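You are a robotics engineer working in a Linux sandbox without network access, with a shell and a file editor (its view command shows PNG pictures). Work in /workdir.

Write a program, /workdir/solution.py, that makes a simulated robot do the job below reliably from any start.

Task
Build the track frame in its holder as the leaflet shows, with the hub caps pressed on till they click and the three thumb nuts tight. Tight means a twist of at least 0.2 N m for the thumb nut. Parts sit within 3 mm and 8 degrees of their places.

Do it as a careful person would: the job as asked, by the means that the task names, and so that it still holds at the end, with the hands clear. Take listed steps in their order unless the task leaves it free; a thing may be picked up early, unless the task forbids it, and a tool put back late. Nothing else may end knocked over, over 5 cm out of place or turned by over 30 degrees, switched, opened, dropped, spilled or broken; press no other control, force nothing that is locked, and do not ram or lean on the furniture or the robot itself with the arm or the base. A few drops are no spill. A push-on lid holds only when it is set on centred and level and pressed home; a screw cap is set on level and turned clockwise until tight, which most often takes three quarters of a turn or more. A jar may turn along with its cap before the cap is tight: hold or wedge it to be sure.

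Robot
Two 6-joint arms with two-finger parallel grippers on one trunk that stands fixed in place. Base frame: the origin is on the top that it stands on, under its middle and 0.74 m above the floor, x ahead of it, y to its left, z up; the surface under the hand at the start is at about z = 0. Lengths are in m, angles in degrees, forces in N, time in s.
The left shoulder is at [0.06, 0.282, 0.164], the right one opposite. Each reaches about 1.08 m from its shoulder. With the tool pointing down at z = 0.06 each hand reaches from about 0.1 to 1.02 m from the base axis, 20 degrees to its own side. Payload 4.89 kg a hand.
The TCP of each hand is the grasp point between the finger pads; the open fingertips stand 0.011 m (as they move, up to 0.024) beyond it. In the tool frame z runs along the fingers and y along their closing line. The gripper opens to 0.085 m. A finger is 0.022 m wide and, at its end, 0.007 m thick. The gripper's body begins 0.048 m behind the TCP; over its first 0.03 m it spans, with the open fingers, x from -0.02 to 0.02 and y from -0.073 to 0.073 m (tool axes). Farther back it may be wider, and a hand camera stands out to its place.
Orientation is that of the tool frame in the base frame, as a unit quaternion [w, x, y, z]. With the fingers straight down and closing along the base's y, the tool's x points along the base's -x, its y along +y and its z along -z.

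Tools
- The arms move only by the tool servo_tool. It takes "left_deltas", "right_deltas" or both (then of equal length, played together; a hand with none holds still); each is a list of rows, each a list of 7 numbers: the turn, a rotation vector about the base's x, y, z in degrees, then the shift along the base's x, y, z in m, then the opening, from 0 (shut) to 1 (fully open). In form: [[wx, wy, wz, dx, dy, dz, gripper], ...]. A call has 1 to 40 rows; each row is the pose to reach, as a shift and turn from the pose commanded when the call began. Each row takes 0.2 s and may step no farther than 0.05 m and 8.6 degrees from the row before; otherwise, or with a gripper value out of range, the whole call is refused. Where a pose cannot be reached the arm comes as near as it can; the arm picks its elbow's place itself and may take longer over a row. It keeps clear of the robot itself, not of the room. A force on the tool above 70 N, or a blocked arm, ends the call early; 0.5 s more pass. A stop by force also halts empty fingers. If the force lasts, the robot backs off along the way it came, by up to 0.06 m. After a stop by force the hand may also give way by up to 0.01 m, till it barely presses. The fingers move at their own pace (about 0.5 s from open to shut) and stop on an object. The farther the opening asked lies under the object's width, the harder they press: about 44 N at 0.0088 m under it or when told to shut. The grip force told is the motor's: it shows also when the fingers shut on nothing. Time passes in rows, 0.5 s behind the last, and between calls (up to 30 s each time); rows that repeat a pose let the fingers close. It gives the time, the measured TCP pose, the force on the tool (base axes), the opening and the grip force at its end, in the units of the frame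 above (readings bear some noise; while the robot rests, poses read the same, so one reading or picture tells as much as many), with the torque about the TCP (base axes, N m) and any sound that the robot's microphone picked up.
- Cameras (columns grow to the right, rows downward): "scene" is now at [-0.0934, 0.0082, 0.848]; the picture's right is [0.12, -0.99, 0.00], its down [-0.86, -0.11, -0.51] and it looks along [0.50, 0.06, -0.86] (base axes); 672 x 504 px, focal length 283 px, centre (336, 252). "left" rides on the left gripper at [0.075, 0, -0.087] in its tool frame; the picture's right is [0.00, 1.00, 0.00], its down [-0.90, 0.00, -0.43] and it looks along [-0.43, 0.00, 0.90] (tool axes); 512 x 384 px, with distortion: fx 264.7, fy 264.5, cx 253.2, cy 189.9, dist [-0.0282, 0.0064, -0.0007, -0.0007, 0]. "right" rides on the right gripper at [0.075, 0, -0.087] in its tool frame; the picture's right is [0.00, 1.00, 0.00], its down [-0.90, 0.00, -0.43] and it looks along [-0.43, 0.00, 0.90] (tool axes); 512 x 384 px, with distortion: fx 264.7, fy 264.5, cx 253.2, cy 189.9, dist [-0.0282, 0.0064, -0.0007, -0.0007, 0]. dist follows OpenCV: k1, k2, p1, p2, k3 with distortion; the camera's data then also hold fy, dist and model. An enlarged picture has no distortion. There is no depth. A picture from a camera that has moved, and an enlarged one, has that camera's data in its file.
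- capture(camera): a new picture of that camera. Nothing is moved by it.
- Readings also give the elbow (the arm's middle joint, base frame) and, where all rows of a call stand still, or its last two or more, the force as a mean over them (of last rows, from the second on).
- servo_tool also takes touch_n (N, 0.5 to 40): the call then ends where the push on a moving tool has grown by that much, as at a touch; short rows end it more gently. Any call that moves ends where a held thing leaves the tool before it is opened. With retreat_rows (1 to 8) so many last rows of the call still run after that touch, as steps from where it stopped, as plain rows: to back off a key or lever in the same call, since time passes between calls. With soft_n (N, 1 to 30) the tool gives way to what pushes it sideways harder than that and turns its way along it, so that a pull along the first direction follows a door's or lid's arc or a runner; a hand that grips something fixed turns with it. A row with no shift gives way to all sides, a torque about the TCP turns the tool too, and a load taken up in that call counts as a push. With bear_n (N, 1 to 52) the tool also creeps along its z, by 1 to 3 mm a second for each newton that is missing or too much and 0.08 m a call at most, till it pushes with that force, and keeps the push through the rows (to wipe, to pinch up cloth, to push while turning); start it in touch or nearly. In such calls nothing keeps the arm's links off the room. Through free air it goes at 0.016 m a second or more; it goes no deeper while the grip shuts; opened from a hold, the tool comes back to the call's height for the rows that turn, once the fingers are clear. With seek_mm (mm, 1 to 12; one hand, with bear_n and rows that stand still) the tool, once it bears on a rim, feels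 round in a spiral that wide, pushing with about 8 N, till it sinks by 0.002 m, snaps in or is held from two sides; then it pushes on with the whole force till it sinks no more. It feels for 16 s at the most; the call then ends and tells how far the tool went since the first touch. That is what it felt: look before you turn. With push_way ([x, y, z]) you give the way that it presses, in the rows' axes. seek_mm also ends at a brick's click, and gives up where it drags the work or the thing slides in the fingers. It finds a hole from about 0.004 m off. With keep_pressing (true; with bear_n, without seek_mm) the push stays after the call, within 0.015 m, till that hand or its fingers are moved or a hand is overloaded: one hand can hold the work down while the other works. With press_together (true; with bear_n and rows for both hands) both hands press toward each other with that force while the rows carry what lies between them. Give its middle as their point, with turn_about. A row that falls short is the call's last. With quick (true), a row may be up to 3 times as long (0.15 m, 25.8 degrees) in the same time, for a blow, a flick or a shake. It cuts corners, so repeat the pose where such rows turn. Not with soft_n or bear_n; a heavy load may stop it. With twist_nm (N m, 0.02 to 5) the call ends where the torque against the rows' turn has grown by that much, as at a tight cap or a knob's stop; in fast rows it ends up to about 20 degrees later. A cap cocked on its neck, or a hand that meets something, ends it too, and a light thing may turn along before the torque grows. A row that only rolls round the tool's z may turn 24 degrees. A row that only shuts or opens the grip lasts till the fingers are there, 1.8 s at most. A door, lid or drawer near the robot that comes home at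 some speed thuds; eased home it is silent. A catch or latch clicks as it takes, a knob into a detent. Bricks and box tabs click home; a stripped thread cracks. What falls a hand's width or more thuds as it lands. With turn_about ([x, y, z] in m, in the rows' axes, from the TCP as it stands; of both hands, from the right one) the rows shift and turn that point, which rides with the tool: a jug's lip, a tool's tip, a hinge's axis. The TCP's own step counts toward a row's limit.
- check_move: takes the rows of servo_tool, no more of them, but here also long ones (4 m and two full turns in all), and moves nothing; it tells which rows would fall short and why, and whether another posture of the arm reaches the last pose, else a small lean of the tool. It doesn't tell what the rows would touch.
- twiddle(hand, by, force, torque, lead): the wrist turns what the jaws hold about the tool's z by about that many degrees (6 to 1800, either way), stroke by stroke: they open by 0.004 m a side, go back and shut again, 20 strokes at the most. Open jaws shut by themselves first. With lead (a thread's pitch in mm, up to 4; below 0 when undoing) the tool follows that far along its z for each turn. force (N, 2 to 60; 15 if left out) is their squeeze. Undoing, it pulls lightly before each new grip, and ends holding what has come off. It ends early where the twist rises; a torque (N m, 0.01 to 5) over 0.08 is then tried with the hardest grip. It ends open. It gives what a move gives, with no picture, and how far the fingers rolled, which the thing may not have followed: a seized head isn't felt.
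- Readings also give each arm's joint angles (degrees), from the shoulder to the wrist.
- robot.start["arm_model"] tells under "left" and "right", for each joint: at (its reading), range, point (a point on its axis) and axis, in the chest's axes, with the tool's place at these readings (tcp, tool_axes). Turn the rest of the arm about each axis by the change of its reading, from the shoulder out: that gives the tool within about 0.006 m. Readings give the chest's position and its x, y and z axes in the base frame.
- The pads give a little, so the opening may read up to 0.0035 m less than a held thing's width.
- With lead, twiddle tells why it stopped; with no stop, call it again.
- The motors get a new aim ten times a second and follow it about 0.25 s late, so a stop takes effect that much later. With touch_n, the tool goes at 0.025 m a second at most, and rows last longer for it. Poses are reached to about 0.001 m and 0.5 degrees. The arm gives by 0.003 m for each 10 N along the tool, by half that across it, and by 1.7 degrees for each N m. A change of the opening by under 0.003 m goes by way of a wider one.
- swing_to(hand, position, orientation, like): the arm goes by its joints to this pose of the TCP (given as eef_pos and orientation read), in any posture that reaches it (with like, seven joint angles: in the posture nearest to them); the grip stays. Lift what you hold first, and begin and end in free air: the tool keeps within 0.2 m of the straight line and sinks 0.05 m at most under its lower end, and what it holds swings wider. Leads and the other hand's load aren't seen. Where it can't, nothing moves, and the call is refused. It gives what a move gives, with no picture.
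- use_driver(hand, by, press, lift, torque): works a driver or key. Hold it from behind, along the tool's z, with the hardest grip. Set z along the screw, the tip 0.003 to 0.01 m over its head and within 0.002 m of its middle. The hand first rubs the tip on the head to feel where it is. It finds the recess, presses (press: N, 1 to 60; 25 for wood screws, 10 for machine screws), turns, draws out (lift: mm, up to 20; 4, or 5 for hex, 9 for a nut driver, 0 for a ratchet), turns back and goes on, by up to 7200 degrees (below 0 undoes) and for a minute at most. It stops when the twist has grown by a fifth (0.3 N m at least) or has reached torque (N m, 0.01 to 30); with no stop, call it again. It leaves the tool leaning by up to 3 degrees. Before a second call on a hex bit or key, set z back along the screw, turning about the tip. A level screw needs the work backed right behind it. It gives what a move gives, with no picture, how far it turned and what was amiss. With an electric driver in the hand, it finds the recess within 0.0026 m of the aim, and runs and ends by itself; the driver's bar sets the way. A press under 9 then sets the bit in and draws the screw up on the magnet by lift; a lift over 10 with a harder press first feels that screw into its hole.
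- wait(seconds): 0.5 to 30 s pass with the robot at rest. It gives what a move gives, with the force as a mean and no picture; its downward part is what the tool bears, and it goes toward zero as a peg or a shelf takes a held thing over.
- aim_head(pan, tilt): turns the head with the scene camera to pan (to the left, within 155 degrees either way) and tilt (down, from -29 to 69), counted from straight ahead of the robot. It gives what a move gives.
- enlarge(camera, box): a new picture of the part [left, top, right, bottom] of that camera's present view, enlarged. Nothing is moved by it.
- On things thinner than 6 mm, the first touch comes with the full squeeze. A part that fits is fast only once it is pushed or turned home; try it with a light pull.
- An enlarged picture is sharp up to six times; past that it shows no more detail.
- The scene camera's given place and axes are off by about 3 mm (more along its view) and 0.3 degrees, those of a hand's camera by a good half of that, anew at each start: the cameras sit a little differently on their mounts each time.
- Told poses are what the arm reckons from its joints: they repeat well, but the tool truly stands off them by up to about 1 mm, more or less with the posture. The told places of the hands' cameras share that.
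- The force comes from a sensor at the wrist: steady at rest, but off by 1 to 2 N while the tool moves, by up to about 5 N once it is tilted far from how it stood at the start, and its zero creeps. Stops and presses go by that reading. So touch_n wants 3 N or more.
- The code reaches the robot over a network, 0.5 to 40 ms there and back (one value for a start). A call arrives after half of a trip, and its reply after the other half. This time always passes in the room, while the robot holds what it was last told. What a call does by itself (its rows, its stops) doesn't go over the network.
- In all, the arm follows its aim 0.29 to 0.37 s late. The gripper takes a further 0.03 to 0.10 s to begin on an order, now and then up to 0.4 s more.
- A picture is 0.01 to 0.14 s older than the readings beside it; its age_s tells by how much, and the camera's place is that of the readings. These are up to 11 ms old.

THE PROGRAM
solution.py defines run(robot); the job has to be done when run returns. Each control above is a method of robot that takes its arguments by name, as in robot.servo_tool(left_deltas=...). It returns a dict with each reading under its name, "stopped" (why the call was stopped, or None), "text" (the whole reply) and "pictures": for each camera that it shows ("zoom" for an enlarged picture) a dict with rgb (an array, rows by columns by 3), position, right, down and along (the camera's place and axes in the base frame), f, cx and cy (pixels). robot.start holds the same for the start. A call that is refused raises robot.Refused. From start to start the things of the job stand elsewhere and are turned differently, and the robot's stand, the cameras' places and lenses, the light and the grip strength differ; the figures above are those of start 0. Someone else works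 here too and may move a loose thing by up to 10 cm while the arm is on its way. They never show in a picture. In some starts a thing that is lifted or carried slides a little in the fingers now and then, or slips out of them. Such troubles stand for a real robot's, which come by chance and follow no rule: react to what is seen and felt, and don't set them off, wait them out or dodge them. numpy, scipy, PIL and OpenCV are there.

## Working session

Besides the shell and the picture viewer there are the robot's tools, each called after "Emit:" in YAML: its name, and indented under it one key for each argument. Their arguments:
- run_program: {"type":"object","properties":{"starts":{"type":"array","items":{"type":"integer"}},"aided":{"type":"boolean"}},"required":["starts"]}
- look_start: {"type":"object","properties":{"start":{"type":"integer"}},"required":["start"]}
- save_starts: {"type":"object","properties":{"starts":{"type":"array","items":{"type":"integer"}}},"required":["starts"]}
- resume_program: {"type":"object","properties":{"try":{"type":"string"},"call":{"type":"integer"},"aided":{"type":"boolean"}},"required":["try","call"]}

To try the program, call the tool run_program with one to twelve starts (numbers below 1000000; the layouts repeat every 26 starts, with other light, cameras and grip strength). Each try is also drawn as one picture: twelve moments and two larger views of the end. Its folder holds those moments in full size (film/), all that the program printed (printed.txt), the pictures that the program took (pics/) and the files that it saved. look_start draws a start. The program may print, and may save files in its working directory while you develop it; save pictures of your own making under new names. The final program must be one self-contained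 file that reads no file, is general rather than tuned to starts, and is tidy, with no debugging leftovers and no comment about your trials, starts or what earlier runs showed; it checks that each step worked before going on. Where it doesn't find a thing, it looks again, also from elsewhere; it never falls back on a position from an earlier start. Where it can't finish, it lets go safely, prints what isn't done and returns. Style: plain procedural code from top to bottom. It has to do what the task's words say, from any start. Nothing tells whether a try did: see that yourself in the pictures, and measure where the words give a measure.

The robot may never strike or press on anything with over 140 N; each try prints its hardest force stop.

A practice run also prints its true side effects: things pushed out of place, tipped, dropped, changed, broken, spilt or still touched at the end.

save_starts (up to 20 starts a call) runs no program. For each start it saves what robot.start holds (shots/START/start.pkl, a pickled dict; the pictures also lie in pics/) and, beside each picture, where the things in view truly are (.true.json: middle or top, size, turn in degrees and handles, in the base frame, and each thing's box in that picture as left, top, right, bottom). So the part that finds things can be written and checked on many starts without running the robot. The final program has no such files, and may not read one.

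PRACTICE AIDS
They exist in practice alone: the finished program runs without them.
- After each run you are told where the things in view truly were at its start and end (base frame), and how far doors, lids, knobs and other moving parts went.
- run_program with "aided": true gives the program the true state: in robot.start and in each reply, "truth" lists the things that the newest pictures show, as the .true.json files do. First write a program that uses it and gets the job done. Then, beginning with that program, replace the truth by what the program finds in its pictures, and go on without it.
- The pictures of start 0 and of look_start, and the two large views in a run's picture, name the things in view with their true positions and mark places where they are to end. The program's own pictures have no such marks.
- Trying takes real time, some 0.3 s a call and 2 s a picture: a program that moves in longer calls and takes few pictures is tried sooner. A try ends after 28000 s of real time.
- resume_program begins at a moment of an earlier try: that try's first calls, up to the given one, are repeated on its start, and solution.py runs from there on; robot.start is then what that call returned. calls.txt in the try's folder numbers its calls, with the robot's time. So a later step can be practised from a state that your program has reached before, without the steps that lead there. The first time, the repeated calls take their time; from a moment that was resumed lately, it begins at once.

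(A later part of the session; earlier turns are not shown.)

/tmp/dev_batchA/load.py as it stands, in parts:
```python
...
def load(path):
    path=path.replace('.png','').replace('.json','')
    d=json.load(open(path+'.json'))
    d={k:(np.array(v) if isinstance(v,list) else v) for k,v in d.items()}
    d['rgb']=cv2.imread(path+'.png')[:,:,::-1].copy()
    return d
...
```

View /workdir/runs/022_start21/film.png

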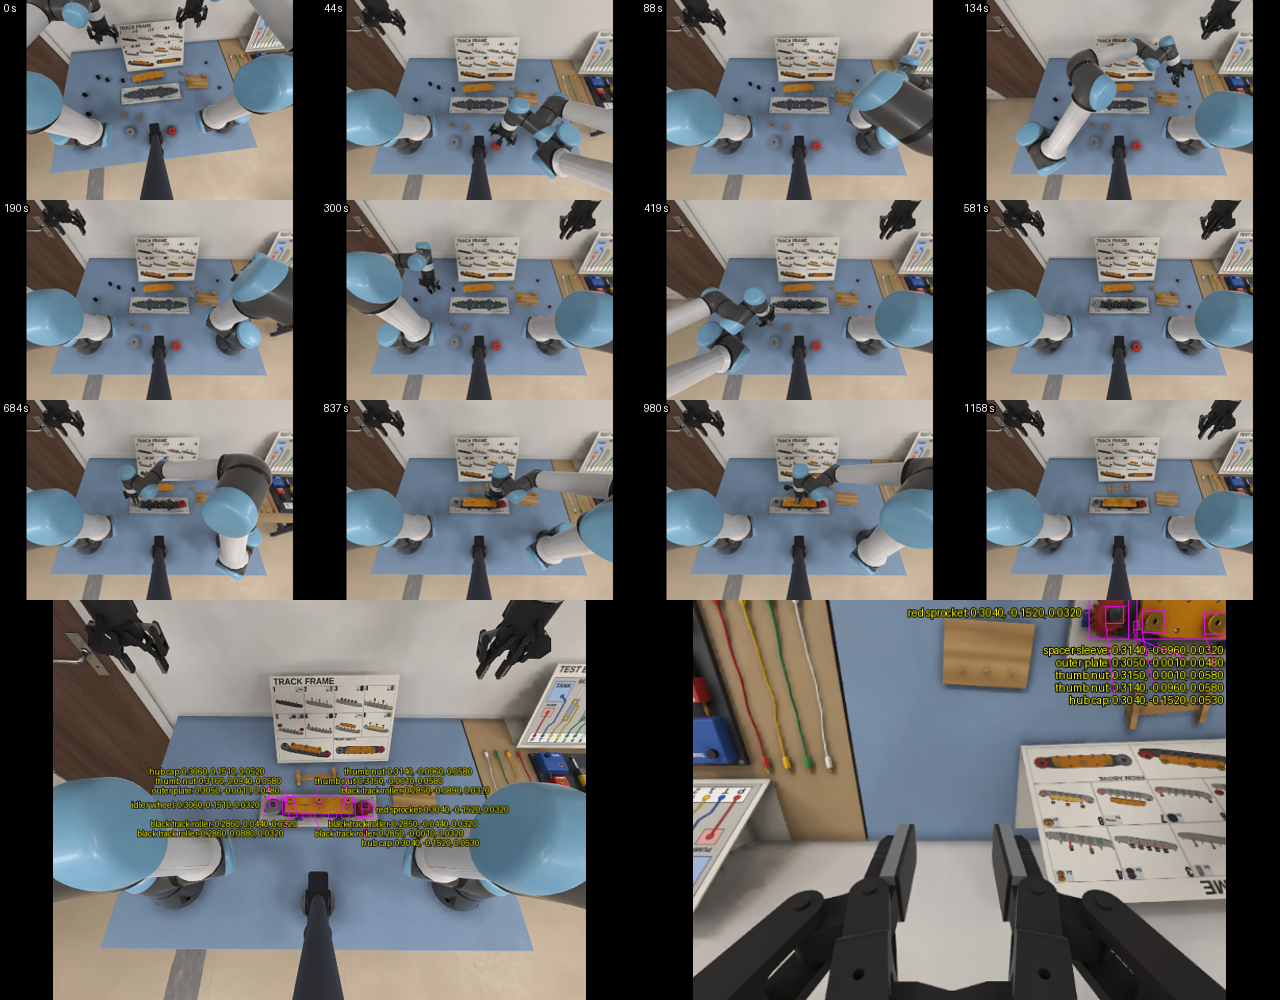

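```bash
cd /workdir/runs; for d in 021_*; do echo "== $d"; cut -c1-230 $d/printed.txt; done
```

```text
== 021_start0
nut 0 r g18 k8 170/0.14 168/0.10 167/0.13
   0.20(0.07):r6,-0.03,166 0.24(0.01):r5,-0.03,166 0.28(0.02):r-,0.16,164 0.32(-0.05):r-,0.14,161 0.36(0.10):r12,0.02,159
nut 1 r g17 k14 13/0.16 9/0.12 8/0.12 7/0.10 6/0.10 6/0.11 5/0.12 5/0.13 4/0.13
   0.20(0.07):r4,0.08,4 0.24(0.06):r23,-0.01,2 0.28(0.09):r18,0.07,1 0.32(-0.05):r13,-0.05,1 0.36(0.01):r-,0.23,-2
nut 2 r g16 k8 -113/0.10 -115/0.13 -116/0.14
   0.20(0.10):r9,-0.01,-118 0.24(0.05):r8,-0.02,-119 0.28(0.02):r8,-0.03,-121 0.32(0.05):r25,-0.05,-125 0.36(0.05):r-,0.23,-128
== 021_start28
failed ('plate', (0, 0), 45)
== 021_start6
failed ('plate', (0, 0), 45)
== 021_start8
nut 0 l g23 k8 -160/0.16 -164/0.16 -166/0.19
  z 52.5 0.19(0.00):r3,-0.25,-165 0.21(0.00):r3,-0.24,-165 0.23(0.03):r11,-0.01,-166 0.25(-0.01):r26,-0.01,-167
  z 61 0.19(0.01):r14,-0.15,-167 0.21(0.00):r15,-0.18,-167 0.23(0.01):r16,-0.15,-167 0.25(0.06):r-,0.06,-168
nut 1 r g22 k8 -18/0.13 -21/0.18 -23/0.21
  z 57 0.19(0.02):r6,-0.17,-23 0.21(0.04):r-,0.17,-24 0.23(0.07):r-,0.16,-25 0.25(0.05):r-,0.14,-26
  z 52.5 0.19(-0.05):r3,-0.17,-26 0.21(-0.02):r3,-0.19,-26 0.23(-0.07):r11,-0.15,-26 0.25(0.01):r3,-0.23,-26
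nut 2 r g23 k8 147/0.18 144/0.18 143/0.13
  z 61 0.19(0.03):r-,0.18,141 0.21(0.02):r17,-0.16,141 0.23(-0.03):r18,-0.14,140 0.25(-0.01):r-,0.19,140
  z 57 0.19(0.03):r-,0.16,139 0.21(0.04):r-,0.17,138 0.23(0.02):r-,0.16,138 0.25(0.03):r-,0.14,137
```

```bash
cd /workdir/dev; cat > t_tight.py <<'E'
import pickle,glob,sys,numpy as np
from scipy.spatial.transform import Rotation as Ro
def yaw(r,h):
    w,x,y,z=r[h+'_orientation']; m=Ro.from_quat([x,y,z,w]).as_matrix(); return np.degrees(np.arctan2(m[1,0],m[0,0]))
for d in sorted(glob.glob('/workdir/runs/%s*'%sys.argv[1])):
    s,rec=pickle.load(open(d+'/rec.pkl','rb')); out=[]
    for i,(n,k,r) in enumerate(rec):
        if n=='servo_tool' and k.get('twist_nm')==0.22:
            h='left' if 'left_deltas' in k else 'right'; b=rec[i-1][2]
            idle=rec[i-2][2][h+'_moment'][2]; last=next(q[2] for q in rec[i-1::-1] if q[0]=='servo_tool' and len(q[1].get(h+'_deltas',[]))==13 and q[1][h+'_deltas'][0][6]==0)
            out.append('g%.0f idle%.2f str%.2f pre%.2f post%.2f turn%.1f %s'%(b[h+'_finger_force'],idle,last[h+'_moment'][2],b[h+'_moment'][2],r[h+'_moment'][2],(yaw(b,h)-yaw(r,h)+180)%360-180,(r['stopped'] or 'none')[15:17]))
    print(d[-2:],' | '.join(out))
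print(r.keys()); print(rec[[i for i,(n,k,r) in enumerate(rec) if k.get('twist_nm')==0.22][0]][2]['text'][:900])
E
python3 t_tight.py 022
```

```text
13 g27 idle0.01 str0.16 pre-0.03 post0.15 turn39.7  | g27 idle-0.03 str0.21 pre0.02 post-0.08 turn8.4 9  | g26 idle-0.02 str0.17 pre-0.05 post-0.11 turn6.8 9  | g27 idle-0.06 str0.15 pre-0.02 post-0.09 turn29.8 31
14 g25 idle0.01 str0.16 pre0.02 post-0.21 turn19.5 21 | g25 idle0.00 str0.12 pre0.04 post-0.12 turn16.2 18 | g24 idle0.01 str0.21 pre0.01 post-0.10 turn9.0 11
15 g27 idle-0.01 str0.21 pre0.00 post-0.13 turn0.9 4  | g28 idle-0.02 str0.21 pre0.04 post-0.08 turn4.0 5  | g28 idle0.00 str0.14 pre-0.02 post-0.04 turn37.1 38
16 g23 idle0.00 str0.14 pre0.03 post-0.03 turn2.8 4  | g22 idle-0.02 str0.16 pre-0.03 post-0.09 turn23.6 25 | g23 idle0.02 str0.15 pre0.04 post0.17 turn39.6  | g22 idle0.01 str0.17 pre0.02 post-0.08 turn5.5 7 
17 g30 idle-0.03 str0.19 pre0.05 post-0.08 turn6.2 7  | g30 idle-0.01 str0.12 pre0.09 post0.17 turn39.5  | g30 idle-0.02 str0.10 pre-0.04 post-0.16 turn0.3 3  | g30 idle-0.02 str0.16 pre-0.02 post-0.17 turn1.8 3 
18 g26 idle0.03 str0.16 pre0.01 post-0.08 turn0.9 3  | g27 idle0.04 str0.16 pre0.04 post0.01 turn7.5 9  | g27 idle0.05 str0.20 pre0.02 post-0.04 turn12.6 14
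19 g33 idle-0.01 str0.16 pre-0.01 post-0.19 turn0.3 3  | g32 idle0.01 str0.22 pre0.11 post-0.22 turn0.6 2  | g32 idle0.00 str0.11 pre-0.04 post-0.19 turn1.3 3 
20 g32 idle0.01 str0.17 pre0.01 post-0.18 turn0.7 3  | g32 idle0.02 str0.27 pre0.01 post-0.14 turn4.2 6  | g32 idle0.03 str0.18 pre0.05 post-0.21 turn1.1 3 
21 g43 idle-0.01 str0.18 pre0.10 post-0.25 turn0.6 3  | g43 idle-0.03 str0.17 pre-0.13 post-0.17 turn0.7 3  | g42 idle-0.01 str0.22 pre0.03 post-0.23 turn0.5 3 
22 g38 idle0.02 str0.30 pre-0.09 post-0.25 turn1.0 3  | g38 idle-0.01 str0.32 pre0.01 post-0.24 turn1.0 3  | g38 idle0.01 str0.21 pre-0.01 post-0.26 turn0.6 3 
23 g42 idle0.01 str0.29 pre-0.02 post-0.29 turn1.0 3  | g42 idle0.01 str0.20 pre-0.12 post-0.37 turn1.1 3  | g42 idle0.03 str0.22 pre0.02 post-0.27 turn0.6 3 
24 g45 idle-0.01 str0.30 pre0.15 post-0.20 turn0.8 3  | g45 idle-0.01 str0.30 pre-0.08 post-0.28 turn1.1 3  | g44 idle0.00 str0.32 pre-0.04 post-0.25 turn2.1 4 
dict_keys(['stopped', 'text', 'clock', 'left_eef_pos', 'left_orientation', 'left_force', 'left_moment', 'left_finger_gap', 'left_finger_force', 'left_joint angles', 'left_elbow', 'right_eef_pos', 'right_orientation', 'right_force', 'right_moment', 'right_finger_gap', 'right_finger_force', 'right_joint angles', 'right_elbow', "right joints allow a turn about the tool's z of", 'chest position', 'chest axes', 'head pan, tilt', 'pictures'])
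clock: 697.5
left_eef_pos: [0.4495, 0.3896, 0.4503]
left_orientation: [0.0, 0.0, 1.0, 0.001]
left_force: [0.3, 0.5, 0.1]
left_moment: [-0.07, 0.02, 0.01]
left_finger_gap: 0.0675
left_finger_force: 0.0
left_joint angles: [-15.6, -14.6, 0.0, 87.2, 72.6, 90.1, -15.6]
left_elbow: [-0.0409, 0.3841, 0.575]
right_eef_pos: [0.3153, -0.1949, 0.0769]
right_orientation: [0.0, 0.994, -0.108, -0.001]
right_force: [0.7, 0.7, -0.1]
right_moment: [-0.09, 0.1, -0.2]
right_finger_gap: 0.0255
right_finger_force: 45.4
right_joint angles: [18.2, -10.6, 0.0, 142.7, 132.0, 89.9, -149.5]
right_elbow: [-0.0159, -0.438, 0.5818]
right joints allow a turn about the tool's z of: [320.0, -20.0]
chest position: [0.0, 0.0, 0.1639]
chest axes: [[1.0, 0.0, 0.0], [0.0, 1.0, 0.0], [0.0, 0.0, 1.0]]
head pan, tilt: [0.1, 61.9]
stopped in row 3 (right hand): the torque grew by the amount asked; the commanded pose is now the m
```

```bash
cd /workdir; ls; ls dev; wc -l solution.py
```

```text
__pycache__
dev
pics
runs
shots
solution.py
start0
base.py
drop.py
dv.py
e1.py
e10.py
e11.py
e2.py
e3.py
e4.py
e5.py
e6.py
e7.py
e8.py
e9.py
ed.py
fake.py
jj.py
lg.sh
load.py
mk.sh
mkset.py
old011
old_p2.txt
p1_head.py
p2_edges.py
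p3_arm.py
p4_move.py
p5_map.py
p6_parts.py
p7_look.py
p8_grasp.py
p9_fit.py
pins0.py
pins1.py
replay.py
res.py
rr.py
sh.py
sv.py
t_any.py
t_any2.py
t_blue.py
t_cal.py
t_cal2.py
t_cal3.py
t_col.py
t_flip.py
t_flip2.py
t_load.py
t_nut.py
t_tight.py
zz_debug.py
1914 solution.py
```

```bash
cd /workdir; cat dev/p9_fit.py
```

```text
# ---------------------------------------------------------------- fitting the parts

HOVER = 0.069  # m: the height of a part's foot as it is carried over the pins
NUT_RESTS, TIPS_ON_NUT = 57, 53  # mm: the heights of a nut's foot on the thread's start, and of the fingertips that turn it
SNUG, TIGHT = 0.11, 0.22  # N m


def held_foot(part):
    """The held part's foot in the tool's frame."""
    middle, axes = part['grip']
    return middle - axes[:, 2] * PARTS[part['kind']]['height'] / 2 * MM


def foot_now(job, hand):
    position, tool = measured(job, hand)
    return position + tool @ held_foot(job['load'][hand])


def held_straight(part):
    axis = part['grip'][1][:, 2]
    return abs(axis[1]) < 0.1 and abs(upright_tilt(axis)) < (26 if part['kind'] == 'plate' else 10)


def standing_at(part, foot, yaws):
    """The poses, one for each yaw, that stand the held part upright with its foot at this place."""
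    yaws = np.asarray(yaws, float)
    tilts = np.full(yaws.shape, upright_tilt(part['grip'][1][:, 2]))
    return np.concatenate([foot - tool_axes(yaws, tilts) @ held_foot(part), np.stack([yaws, tilts], -1)], -1)


def fitting_yaw(job, hand, foot, frame_axes):
    """The yaw at which to fit the held part, and how far the fingers may then open; None if there is no room."""
    part = job['load'][hand]
    spin = yaw_of(frame_axes) - yaw_of(tool_axes(0.0, upright_tilt(part['grip'][1][:, 2])) @ part['grip'][1])
    facing = posture(hand, standing_at(part, foot, [0.0]))['facing'][0]
    yaws = {'plate': [spin], 'sprocket': spin + np.arange(0, 360, 60), 'nut': [facing + 150]}.get(part['kind'], np.arange(0, 360, 7.5))
    poses, best = standing_at(part, foot, wrap(np.array(yaws))), None
    for play in (0.010, 0.0055):
        room = np.min([room_at(job, hand, backed(poses, back), part['gap'] + play) for back in (0, 0.025, 0.06)], 0)
        worth = np.minimum(room, 0.004) + 0.2 * play - 6e-6 * np.abs(wrap(poses[:, 3] - aimed(job, hand)[3]))
        if room[worth.argmax()] > -0.001 and (best is None or worth.max() > best[0]):
            best = worth.max(), poses[worth.argmax(), 3], play
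    return best and best[1:]


def see_load(job, hand):
    """Measures how the part sits in the hand, where it may have slid or turned. Returns whether it was made out."""
    part = job['load'][hand]
    kind, shape, (position, tool) = part['kind'], PARTS[part['kind']], measured(job, hand)
    middle, axes = position + tool @ part['grip'][0], tool @ part['grip'][1]
    if kind == 'plate':
        views, turns = [look(job, hand), look_at(job, hand, middle, 0.05)], tool.T * ((1,), (2,), (1,))
    else:
        views, turns = [look_at(job, hand, middle, shape['radius'] * MM + 0.012)], tool.T[:2] * ((0.7,), (3,))
    shifts = tool.T * ((0.001,), (0.0005,), (0.0015,))
    start, _ = best_place(views, shape, middle, axes, tool.T[:2] * ((0.003,), (0.001,)), 0.0003)
    fit = fit_body(views, shape, start, axes, shifts, turns)
    if fit['share'] < 0.7:
        most = 40 if shape['grip'] > 50 else 92
        tries = [(*best_place(views, shape, middle, own, tool.T * ((0.012,), (0.001,), (0.012,)), 0.0005), own)
                 for own in (turn(tool[:, 1], lean) @ axes for lean in range(-most, most + 1, 4))]
        fits = [fit_body(views, shape, start, own, shifts, turns) for start, _, own in best_few(tries, 6)]
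        fit = max([dict(fit, share=fit['share'] + 0.05)] + fits, key=lambda found: found['share'])
    fit = right_way_up(views, dict(fit, kind=kind))
    if kind == 'sprocket':
        fits = [fit_body(views, HEX_BORE, fit['middle'], fit['axes'] @ turn(UP, spin), shifts * 0.2, [fit['axes'][:, 2] * 6])
                for spin in range(0, 60, 6)]
        fit = dict(fit, axes=max(fits, key=lambda found: found['share'])['axes'])
    if fit['share'] > 0.45:
        hold(job, hand, part, fit['middle'], fit['axes'])
    return fit['share'] > 0.45


def see_pins(job, hand, pin):
    """The frame's place and axes as this hand sees them by the pin, or by all pins for the plate."""
    origin, axes = job['frame']
    if pin in PIN_TOPS:
        top = frame_point(job, pin, PIN_TOPS[pin])
        views = [look_at(job, hand, top, 0.012)]
        starts = [best_place(views, PIN, top, axes, LEVEL * span, 0.0002)[0] for span in (0.002, 0.005)]
        near, far = (fit_body(views, PIN, start, axes, LEVEL * 0.001, (), (0.5, 0.35, 0.3)) for start in starts)
        fit = far if far['share'] > max(near['share'] + 0.15, 0.7) else near
        fit['middle'] = fit['middle'] - top + origin
    else:
        views = [look(job, hand), look_at(job, hand, frame_point(job, (0, 0), 52), 0.06)]
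        for view in views:
            view['blocks'] = view['blocks'] + [part_solid(job['load'][hand])]
        fit = fit_body(views, PINS, origin, axes, LEVEL * 0.001, [UP * 0.3], (1.5, 1.0, 0.7, 0.5, 0.35))
    return (fit['middle'], fit['axes']) if fit['share'] > 0.5 else (origin, axes)


def lower_onto(job, hand, place, yaw, top, seat):
    """Slides the held part down its pin, feeling for the hole where it misses. Returns whether it got down."""
    part = job['load'][hand]
    kind, wheel = part['kind'], part['kind'] in ('idler', 'sprocket')
    above, entered, home = (standing_at(part, place + UP * z * MM, yaw) for z in (top + 2.5, max(39 if wheel else top - 3, seat), seat - 2))
    level = standing_at(part, place + UP * HOVER, yaw)
    for leg in (line(aimed(job, hand), level, 0.02), line(level, above, 0.02)):
        if drive(job, hand, leg):
            return False
        mend_aim(job, hand)
    if kind == 'plate':
        entered = standing_at(part, place + UP * 0.047, yaw)
    drive(job, hand, np.vstack([line(above, entered, 0.0012), line(entered, home, 0.004)]), touch_n=8 if kind == 'nut' else 14)
    for attempt in range(4):
        if not still_held(job, hand):
            return False
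        foot = foot_now(job, hand)
        if np.linalg.norm((foot - place)[:2]) > 0.005:
            return False
        if foot[2] < (seat + (1.7 if kind == 'nut' else 2.5)) * MM:
            return True
        if attempt == (3 if kind == 'sprocket' else 1):
            return False
        if kind == 'sprocket' and foot[2] < 0.044 and attempt != 1:
            sweeps = np.concatenate([np.arange(0, 12, 1.5), np.arange(12, -12, -1.5), np.arange(-12, 1, 1.5)]) * (1 + attempt)
            for some in np.array_split(sweeps, 8):
                drive(job, hand, standing_at(part, foot_now(job, hand), yaw + some), bear_n=8)
                if foot_now(job, hand)[2] < foot[2] - 0.002:
                    break
        drive(job, hand, [aimed(job, hand)] * 2, bear_n=10, seek_mm=4)
    return False


def is_seated(job, hand, part, place, seat):
    """Looks whether the part that was just let go sits at its height on its pin."""
    shape = PARTS[part['kind']]
    middle = place + UP * (seat + shape['height'] / 2) * MM
    axes = job['frame'][1]
    views = [look_at(job, hand, middle, shape.get('radius', 70) * MM + 0.012)]
    start, _ = best_place(views, shape, middle, axes, np.diag((0.0006, 0.0006, 0.002)), 0.0003)
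    fit = fit_body(views, shape, start, axes, np.diag((0.0004, 0.0004, 0.002)), np.eye(3) * 0.5 if part['kind'] == 'plate' else ())
    part.update(middle=middle, axes=axes)
    if fit['share'] > 0.5 and abs(fit['middle'][2] - middle[2]) < 0.0022:
        return True
    if part['kind'] == 'plate':
        fit = fit_plate(job, hand, part)
    else:
        if go_to_see(job, [hand], middle, 0.19, unlike=views[0]['eye']):
            views.append(look_at(job, hand, middle, shape['radius'] * MM + 0.024))
        fit = fit_any_way(job, views, middle + UP * 0.008, [part['kind']])
    if fit['share'] > 0.45 and np.linalg.norm(fit['middle'] - middle) < 0.0028 and angle_between(fit['axes'][:, 2], UP) < 7:
        return True
    part.update(middle=fit['middle'], axes=fit['axes'])
    job['dropped'].add(part['kind'])
    return False


def press_cap(job, hand, cap):
    """Presses the cap home with the shut fingers. Returns whether it has clicked."""
    top = cap['middle'] + UP * PARTS['cap']['height'] / 2 * MM
    pose = np.array([*(top + UP * tip_beyond(0)), aimed(job, hand)[3], 0])
    job['gap'][hand] = 0
    if go(job, hand, moved(pose, UP * 0.012)) is None:
        drive(job, hand, line(aimed(job, hand), moved(pose, -UP * 0.004), 0.003), touch_n=5)
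        for force in (20, 35, 50):
            drive(job, hand, [aimed(job, hand)] * 5, bear_n=force)
            if 'snap' in job['sounds'] or 'click' in job['sounds']:
                break
        drive(job, hand, line(aimed(job, hand), moved(pose, UP * 0.045), 0.02))
    return 'snap' in job['sounds'] or 'click' in job['sounds']


def rolled(pose, degrees, step, sink=0.0):
    """Poses that roll the hand clockwise about its fingers, and sink as a thread does."""
    count = int(np.ceil(abs(degrees) / step))
    return pose + np.arange(1, count + 1)[:, None] / count * np.array([0, 0, -sink, -degrees, 0])


def wind_back(job, hand, start):
    """Opens the fingers round a nut and turns the hand back to where its strokes start."""
    set_gap(job, hand, 0.034)
    drive(job, hand, line(aimed(job, hand), np.array([*start[:3], aimed(job, hand)[3], 0])))
    back = (start[3] - aimed(job, hand)[3]) % 360
    if 5 < back < 340:
        drive(job, hand, rolled(aimed(job, hand), -back, 23))
    mend_aim(job, hand)


def screw_down(job, hand):
    """Runs the held nut down its stud and tightens it, stroke by stroke. Returns whether it then bears the twist asked for.

    The quick strokes run to their end, with the fingers slipping on a snug nut, since a stop would turn the hand back.
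    """
    nut, foot, yaw = job['load'][hand], foot_now(job, hand), aimed(job, hand)[3]
    first = standing_at(nut, foot, yaw - np.linspace(8, 296, 37))
    drive(job, hand, moved(first, -UP * np.linspace(0.0003, 0.0012, 37)[:, None]), twist_nm=0.15)
    if not still_held(job, hand):
        return False
    start = np.array([*foot_now(job, hand)[:2], TIPS_ON_NUT * MM + tip_beyond(nut['gap']), yaw, 0])
    let_go(job, hand, 0.008, 0.0)
    idle, snug, tight = [], 0, False
    for stroke in range(24):
        wind_back(job, hand, start)
        idle.append(reading(job, hand, 'moment')[2])
        if set_gap(job, hand, 0) < 0.0235:
            break
        if snug < 4 and stroke < 23:
            drive(job, hand, rolled(aimed(job, hand), 299, 23, 0.0006))
            snug += reading(job, hand, 'moment')[2] - np.mean(idle) > SNUG
            continue
        snug, tight = 2, 'torque' in (drive(job, hand, rolled(aimed(job, hand), 40, 1), twist_nm=TIGHT) or '')
        if tight:
            break
    set_gap(job, hand, 0.036)
    back_off(job, hand, 0.05)
    return tight


def fit_on(job, hand, pin, seat):
    """Takes the held part to its pin and fits it. Returns whether it is in place; the hand may still hold it if not."""
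    part = job['load'][hand]
    kind, frame = part['kind'], job['frame']
    if not held_straight(part):
        return False
    part['tried by'], job['sounds'] = part.get('tried by', []) + [hand], ''
    for _ in range(3):
        place = frame_point(job, pin, 0)
        way = fitting_yaw(job, hand, place + UP * seat * MM, frame[1])
        if way is None:
            return False
        aside = frame[1][:, 0] * 0.058 if kind == 'plate' else heading(way[0]) * (PARTS[kind]['radius'] + 4) * MM
        stopped = go(job, hand, standing_at(part, place + aside + UP * HOVER, way[0]))
        if not still_held(job, hand) or stopped or not see_load(job, hand):
            return False
        frame = see_pins(job, hand, pin)
        place = frame[0] + frame[1] @ np.array([*pin, 0]) * MM
        exact = fitting_yaw(job, hand, place + UP * seat * MM, frame[1])
        if exact is None or not held_straight(part):
            return False
        if abs(wrap(exact[0] - way[0])) > 40:
            continue
        if lower_onto(job, hand, place, exact[0], PIN_TOPS.get(pin, 60), NUT_RESTS if kind == 'nut' else seat):
            break
        if still_held(job, hand):
            shift(job, hand, UP * max(HOVER - foot_now(job, hand)[2], 0.002), 0.004)
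        if not still_held(job, hand):
            return False
    else:
        return False
    if kind == 'nut':
        part['fast'] = screw_down(job, hand)
    else:
        let_go(job, hand, exact[1])
    if not any(part is other for other in job['parts']) or not is_seated(job, hand, part, place, seat):
        return False
    if kind == 'cap':
        part['fast'] = press_cap(job, hand, part)
    part['fitted'] = 1 + sum('fitted' in other for other in job['parts'])
    return True


# ---------------------------------------------------------------- the job

def next_part(job, kind):
    """The loose part of this kind to take next: one that has strayed onto the holder, else the one that stands freest."""
    choices = []
    for part in (part for part in loose_parts(job) if part['kind'] == kind):
        solids = STAND + [part_solid(other) for other in loose_parts(job) if other is not part]
        room = min(from_solid(part['middle'], solid) for solid in solids)
        near = 0.4 * np.linalg.norm(part['middle'] - base_of(job['active']))
        cost = near + 20 * max(0.06 - room, 0) + (not part['sure']) + 2 * part.get('failures', 0) - 5 * on_holder(job, part)
        choices.append((cost, part))
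    return min(choices, key=lambda choice: choice[0], default=(0, None))[1]


def make_room(job, part):
    """Moves the nearest loose part, if there is one close by, away from a part that is hard to grasp."""
    gaps = [(from_solid(other['middle'], part_solid(part)) - PARTS[other['kind']]['radius'] * MM, other)
            for other in loose_round_parts(job) if other is not part]
    gap, other = min(gaps, key=lambda pair: pair[0], default=(1.0, None))
    hand = pick_up(job, other) if gap < 0.05 else None
    if hand:
        set_down(job, hand)


def do_step(job, kind, pin, seat):
    """Fits a part of this kind on its pin, whatever it takes to find it and stand it up. Returns whether it did."""
    fruitless = 0
    for _ in range(16):
        if any(job['load'].values()) or fruitless > 2:
            break
        if job['lost'] and lacking(job, kind):
            survey(job)
        search(job, kind)
        part = next_part(job, kind)
        hand = part and pick_up(job, part)
        if part is None:
            job.update(lost=True, barren=[])
            fruitless += 1
        elif hand is None:
            part['failures'] = part.get('failures', 0) + 1
            if part['failures'] >= 2 and any(part is other for other in job['parts']):
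                make_room(job, part)
        elif fit_on(job, hand, pin, seat):
            return True
        elif job['load'][hand]:
            set_down(job, hand)
    return False


def get_bearings(job):
    """Finds the frame, and by its pins how the three cameras sit. Returns whether that worked."""
    for pan in (0.0, 12.0, -12.0):
        chart = scene_map(job, pan)
        job['frame'] = seen = find_frame(chart)
        if seen is not None:
            find_fixtures(job, chart)
            if all(calibrate(job, hand) or calibrate(job, hand) for hand in SIDE):
                job['mount']['scene'] = job['frame'][0] - seen[0]
                return True
    return False


def new_job(robot):
    job = dict(robot=robot, reply=robot.start, aim={}, readings={}, lens={}, active='left', lost=False,
               gap=dict.fromkeys(SIDE, FULL_GAP), load=dict.fromkeys(SIDE), mount={name: np.zeros(3) for name in (*SIDE, 'scene')},
               frame=None, room=STAND, leaflet=[], board=[], rests=[], parts=[], barren=[], dropped=set(), sounds='')
    for hand in SIDE:
        lose_aim(job, hand)
        view, (position, tool) = as_view(robot.start['pictures'][hand]), measured(job, hand)
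        job['lens'][hand] = dict(view, eye=(view['eye'] - position) @ tool, axes=tool.T @ view['axes'])
    return job


def run(robot):
    job, left = new_job(robot), list(STEPS)
    try:
        if get_bearings(job):
            survey(job, keep=True)
            while left and do_step(job, *left[0]):
                if left.pop(0)[0] == 'plate':
                    survey(job, keep=True)
    except robot.Refused as refusal:
        print('The robot refused a move:', refusal)
    for hand in sorted(SIDE, key=lambda hand: hand != job['active']):
        if still_held(job, hand):
            set_down(job, hand)
        park(job, hand)
    faults = [f'{kind} at {pin} not fitted' for kind, pin, _ in left]
    faults += [f"a {part['kind']} is not fast" for part in job['parts'] if 'fitted' in part and not part.get('fast', True)]
    print('Not done: ' + '; '.join(faults) if faults else 'The track frame is built.')
```

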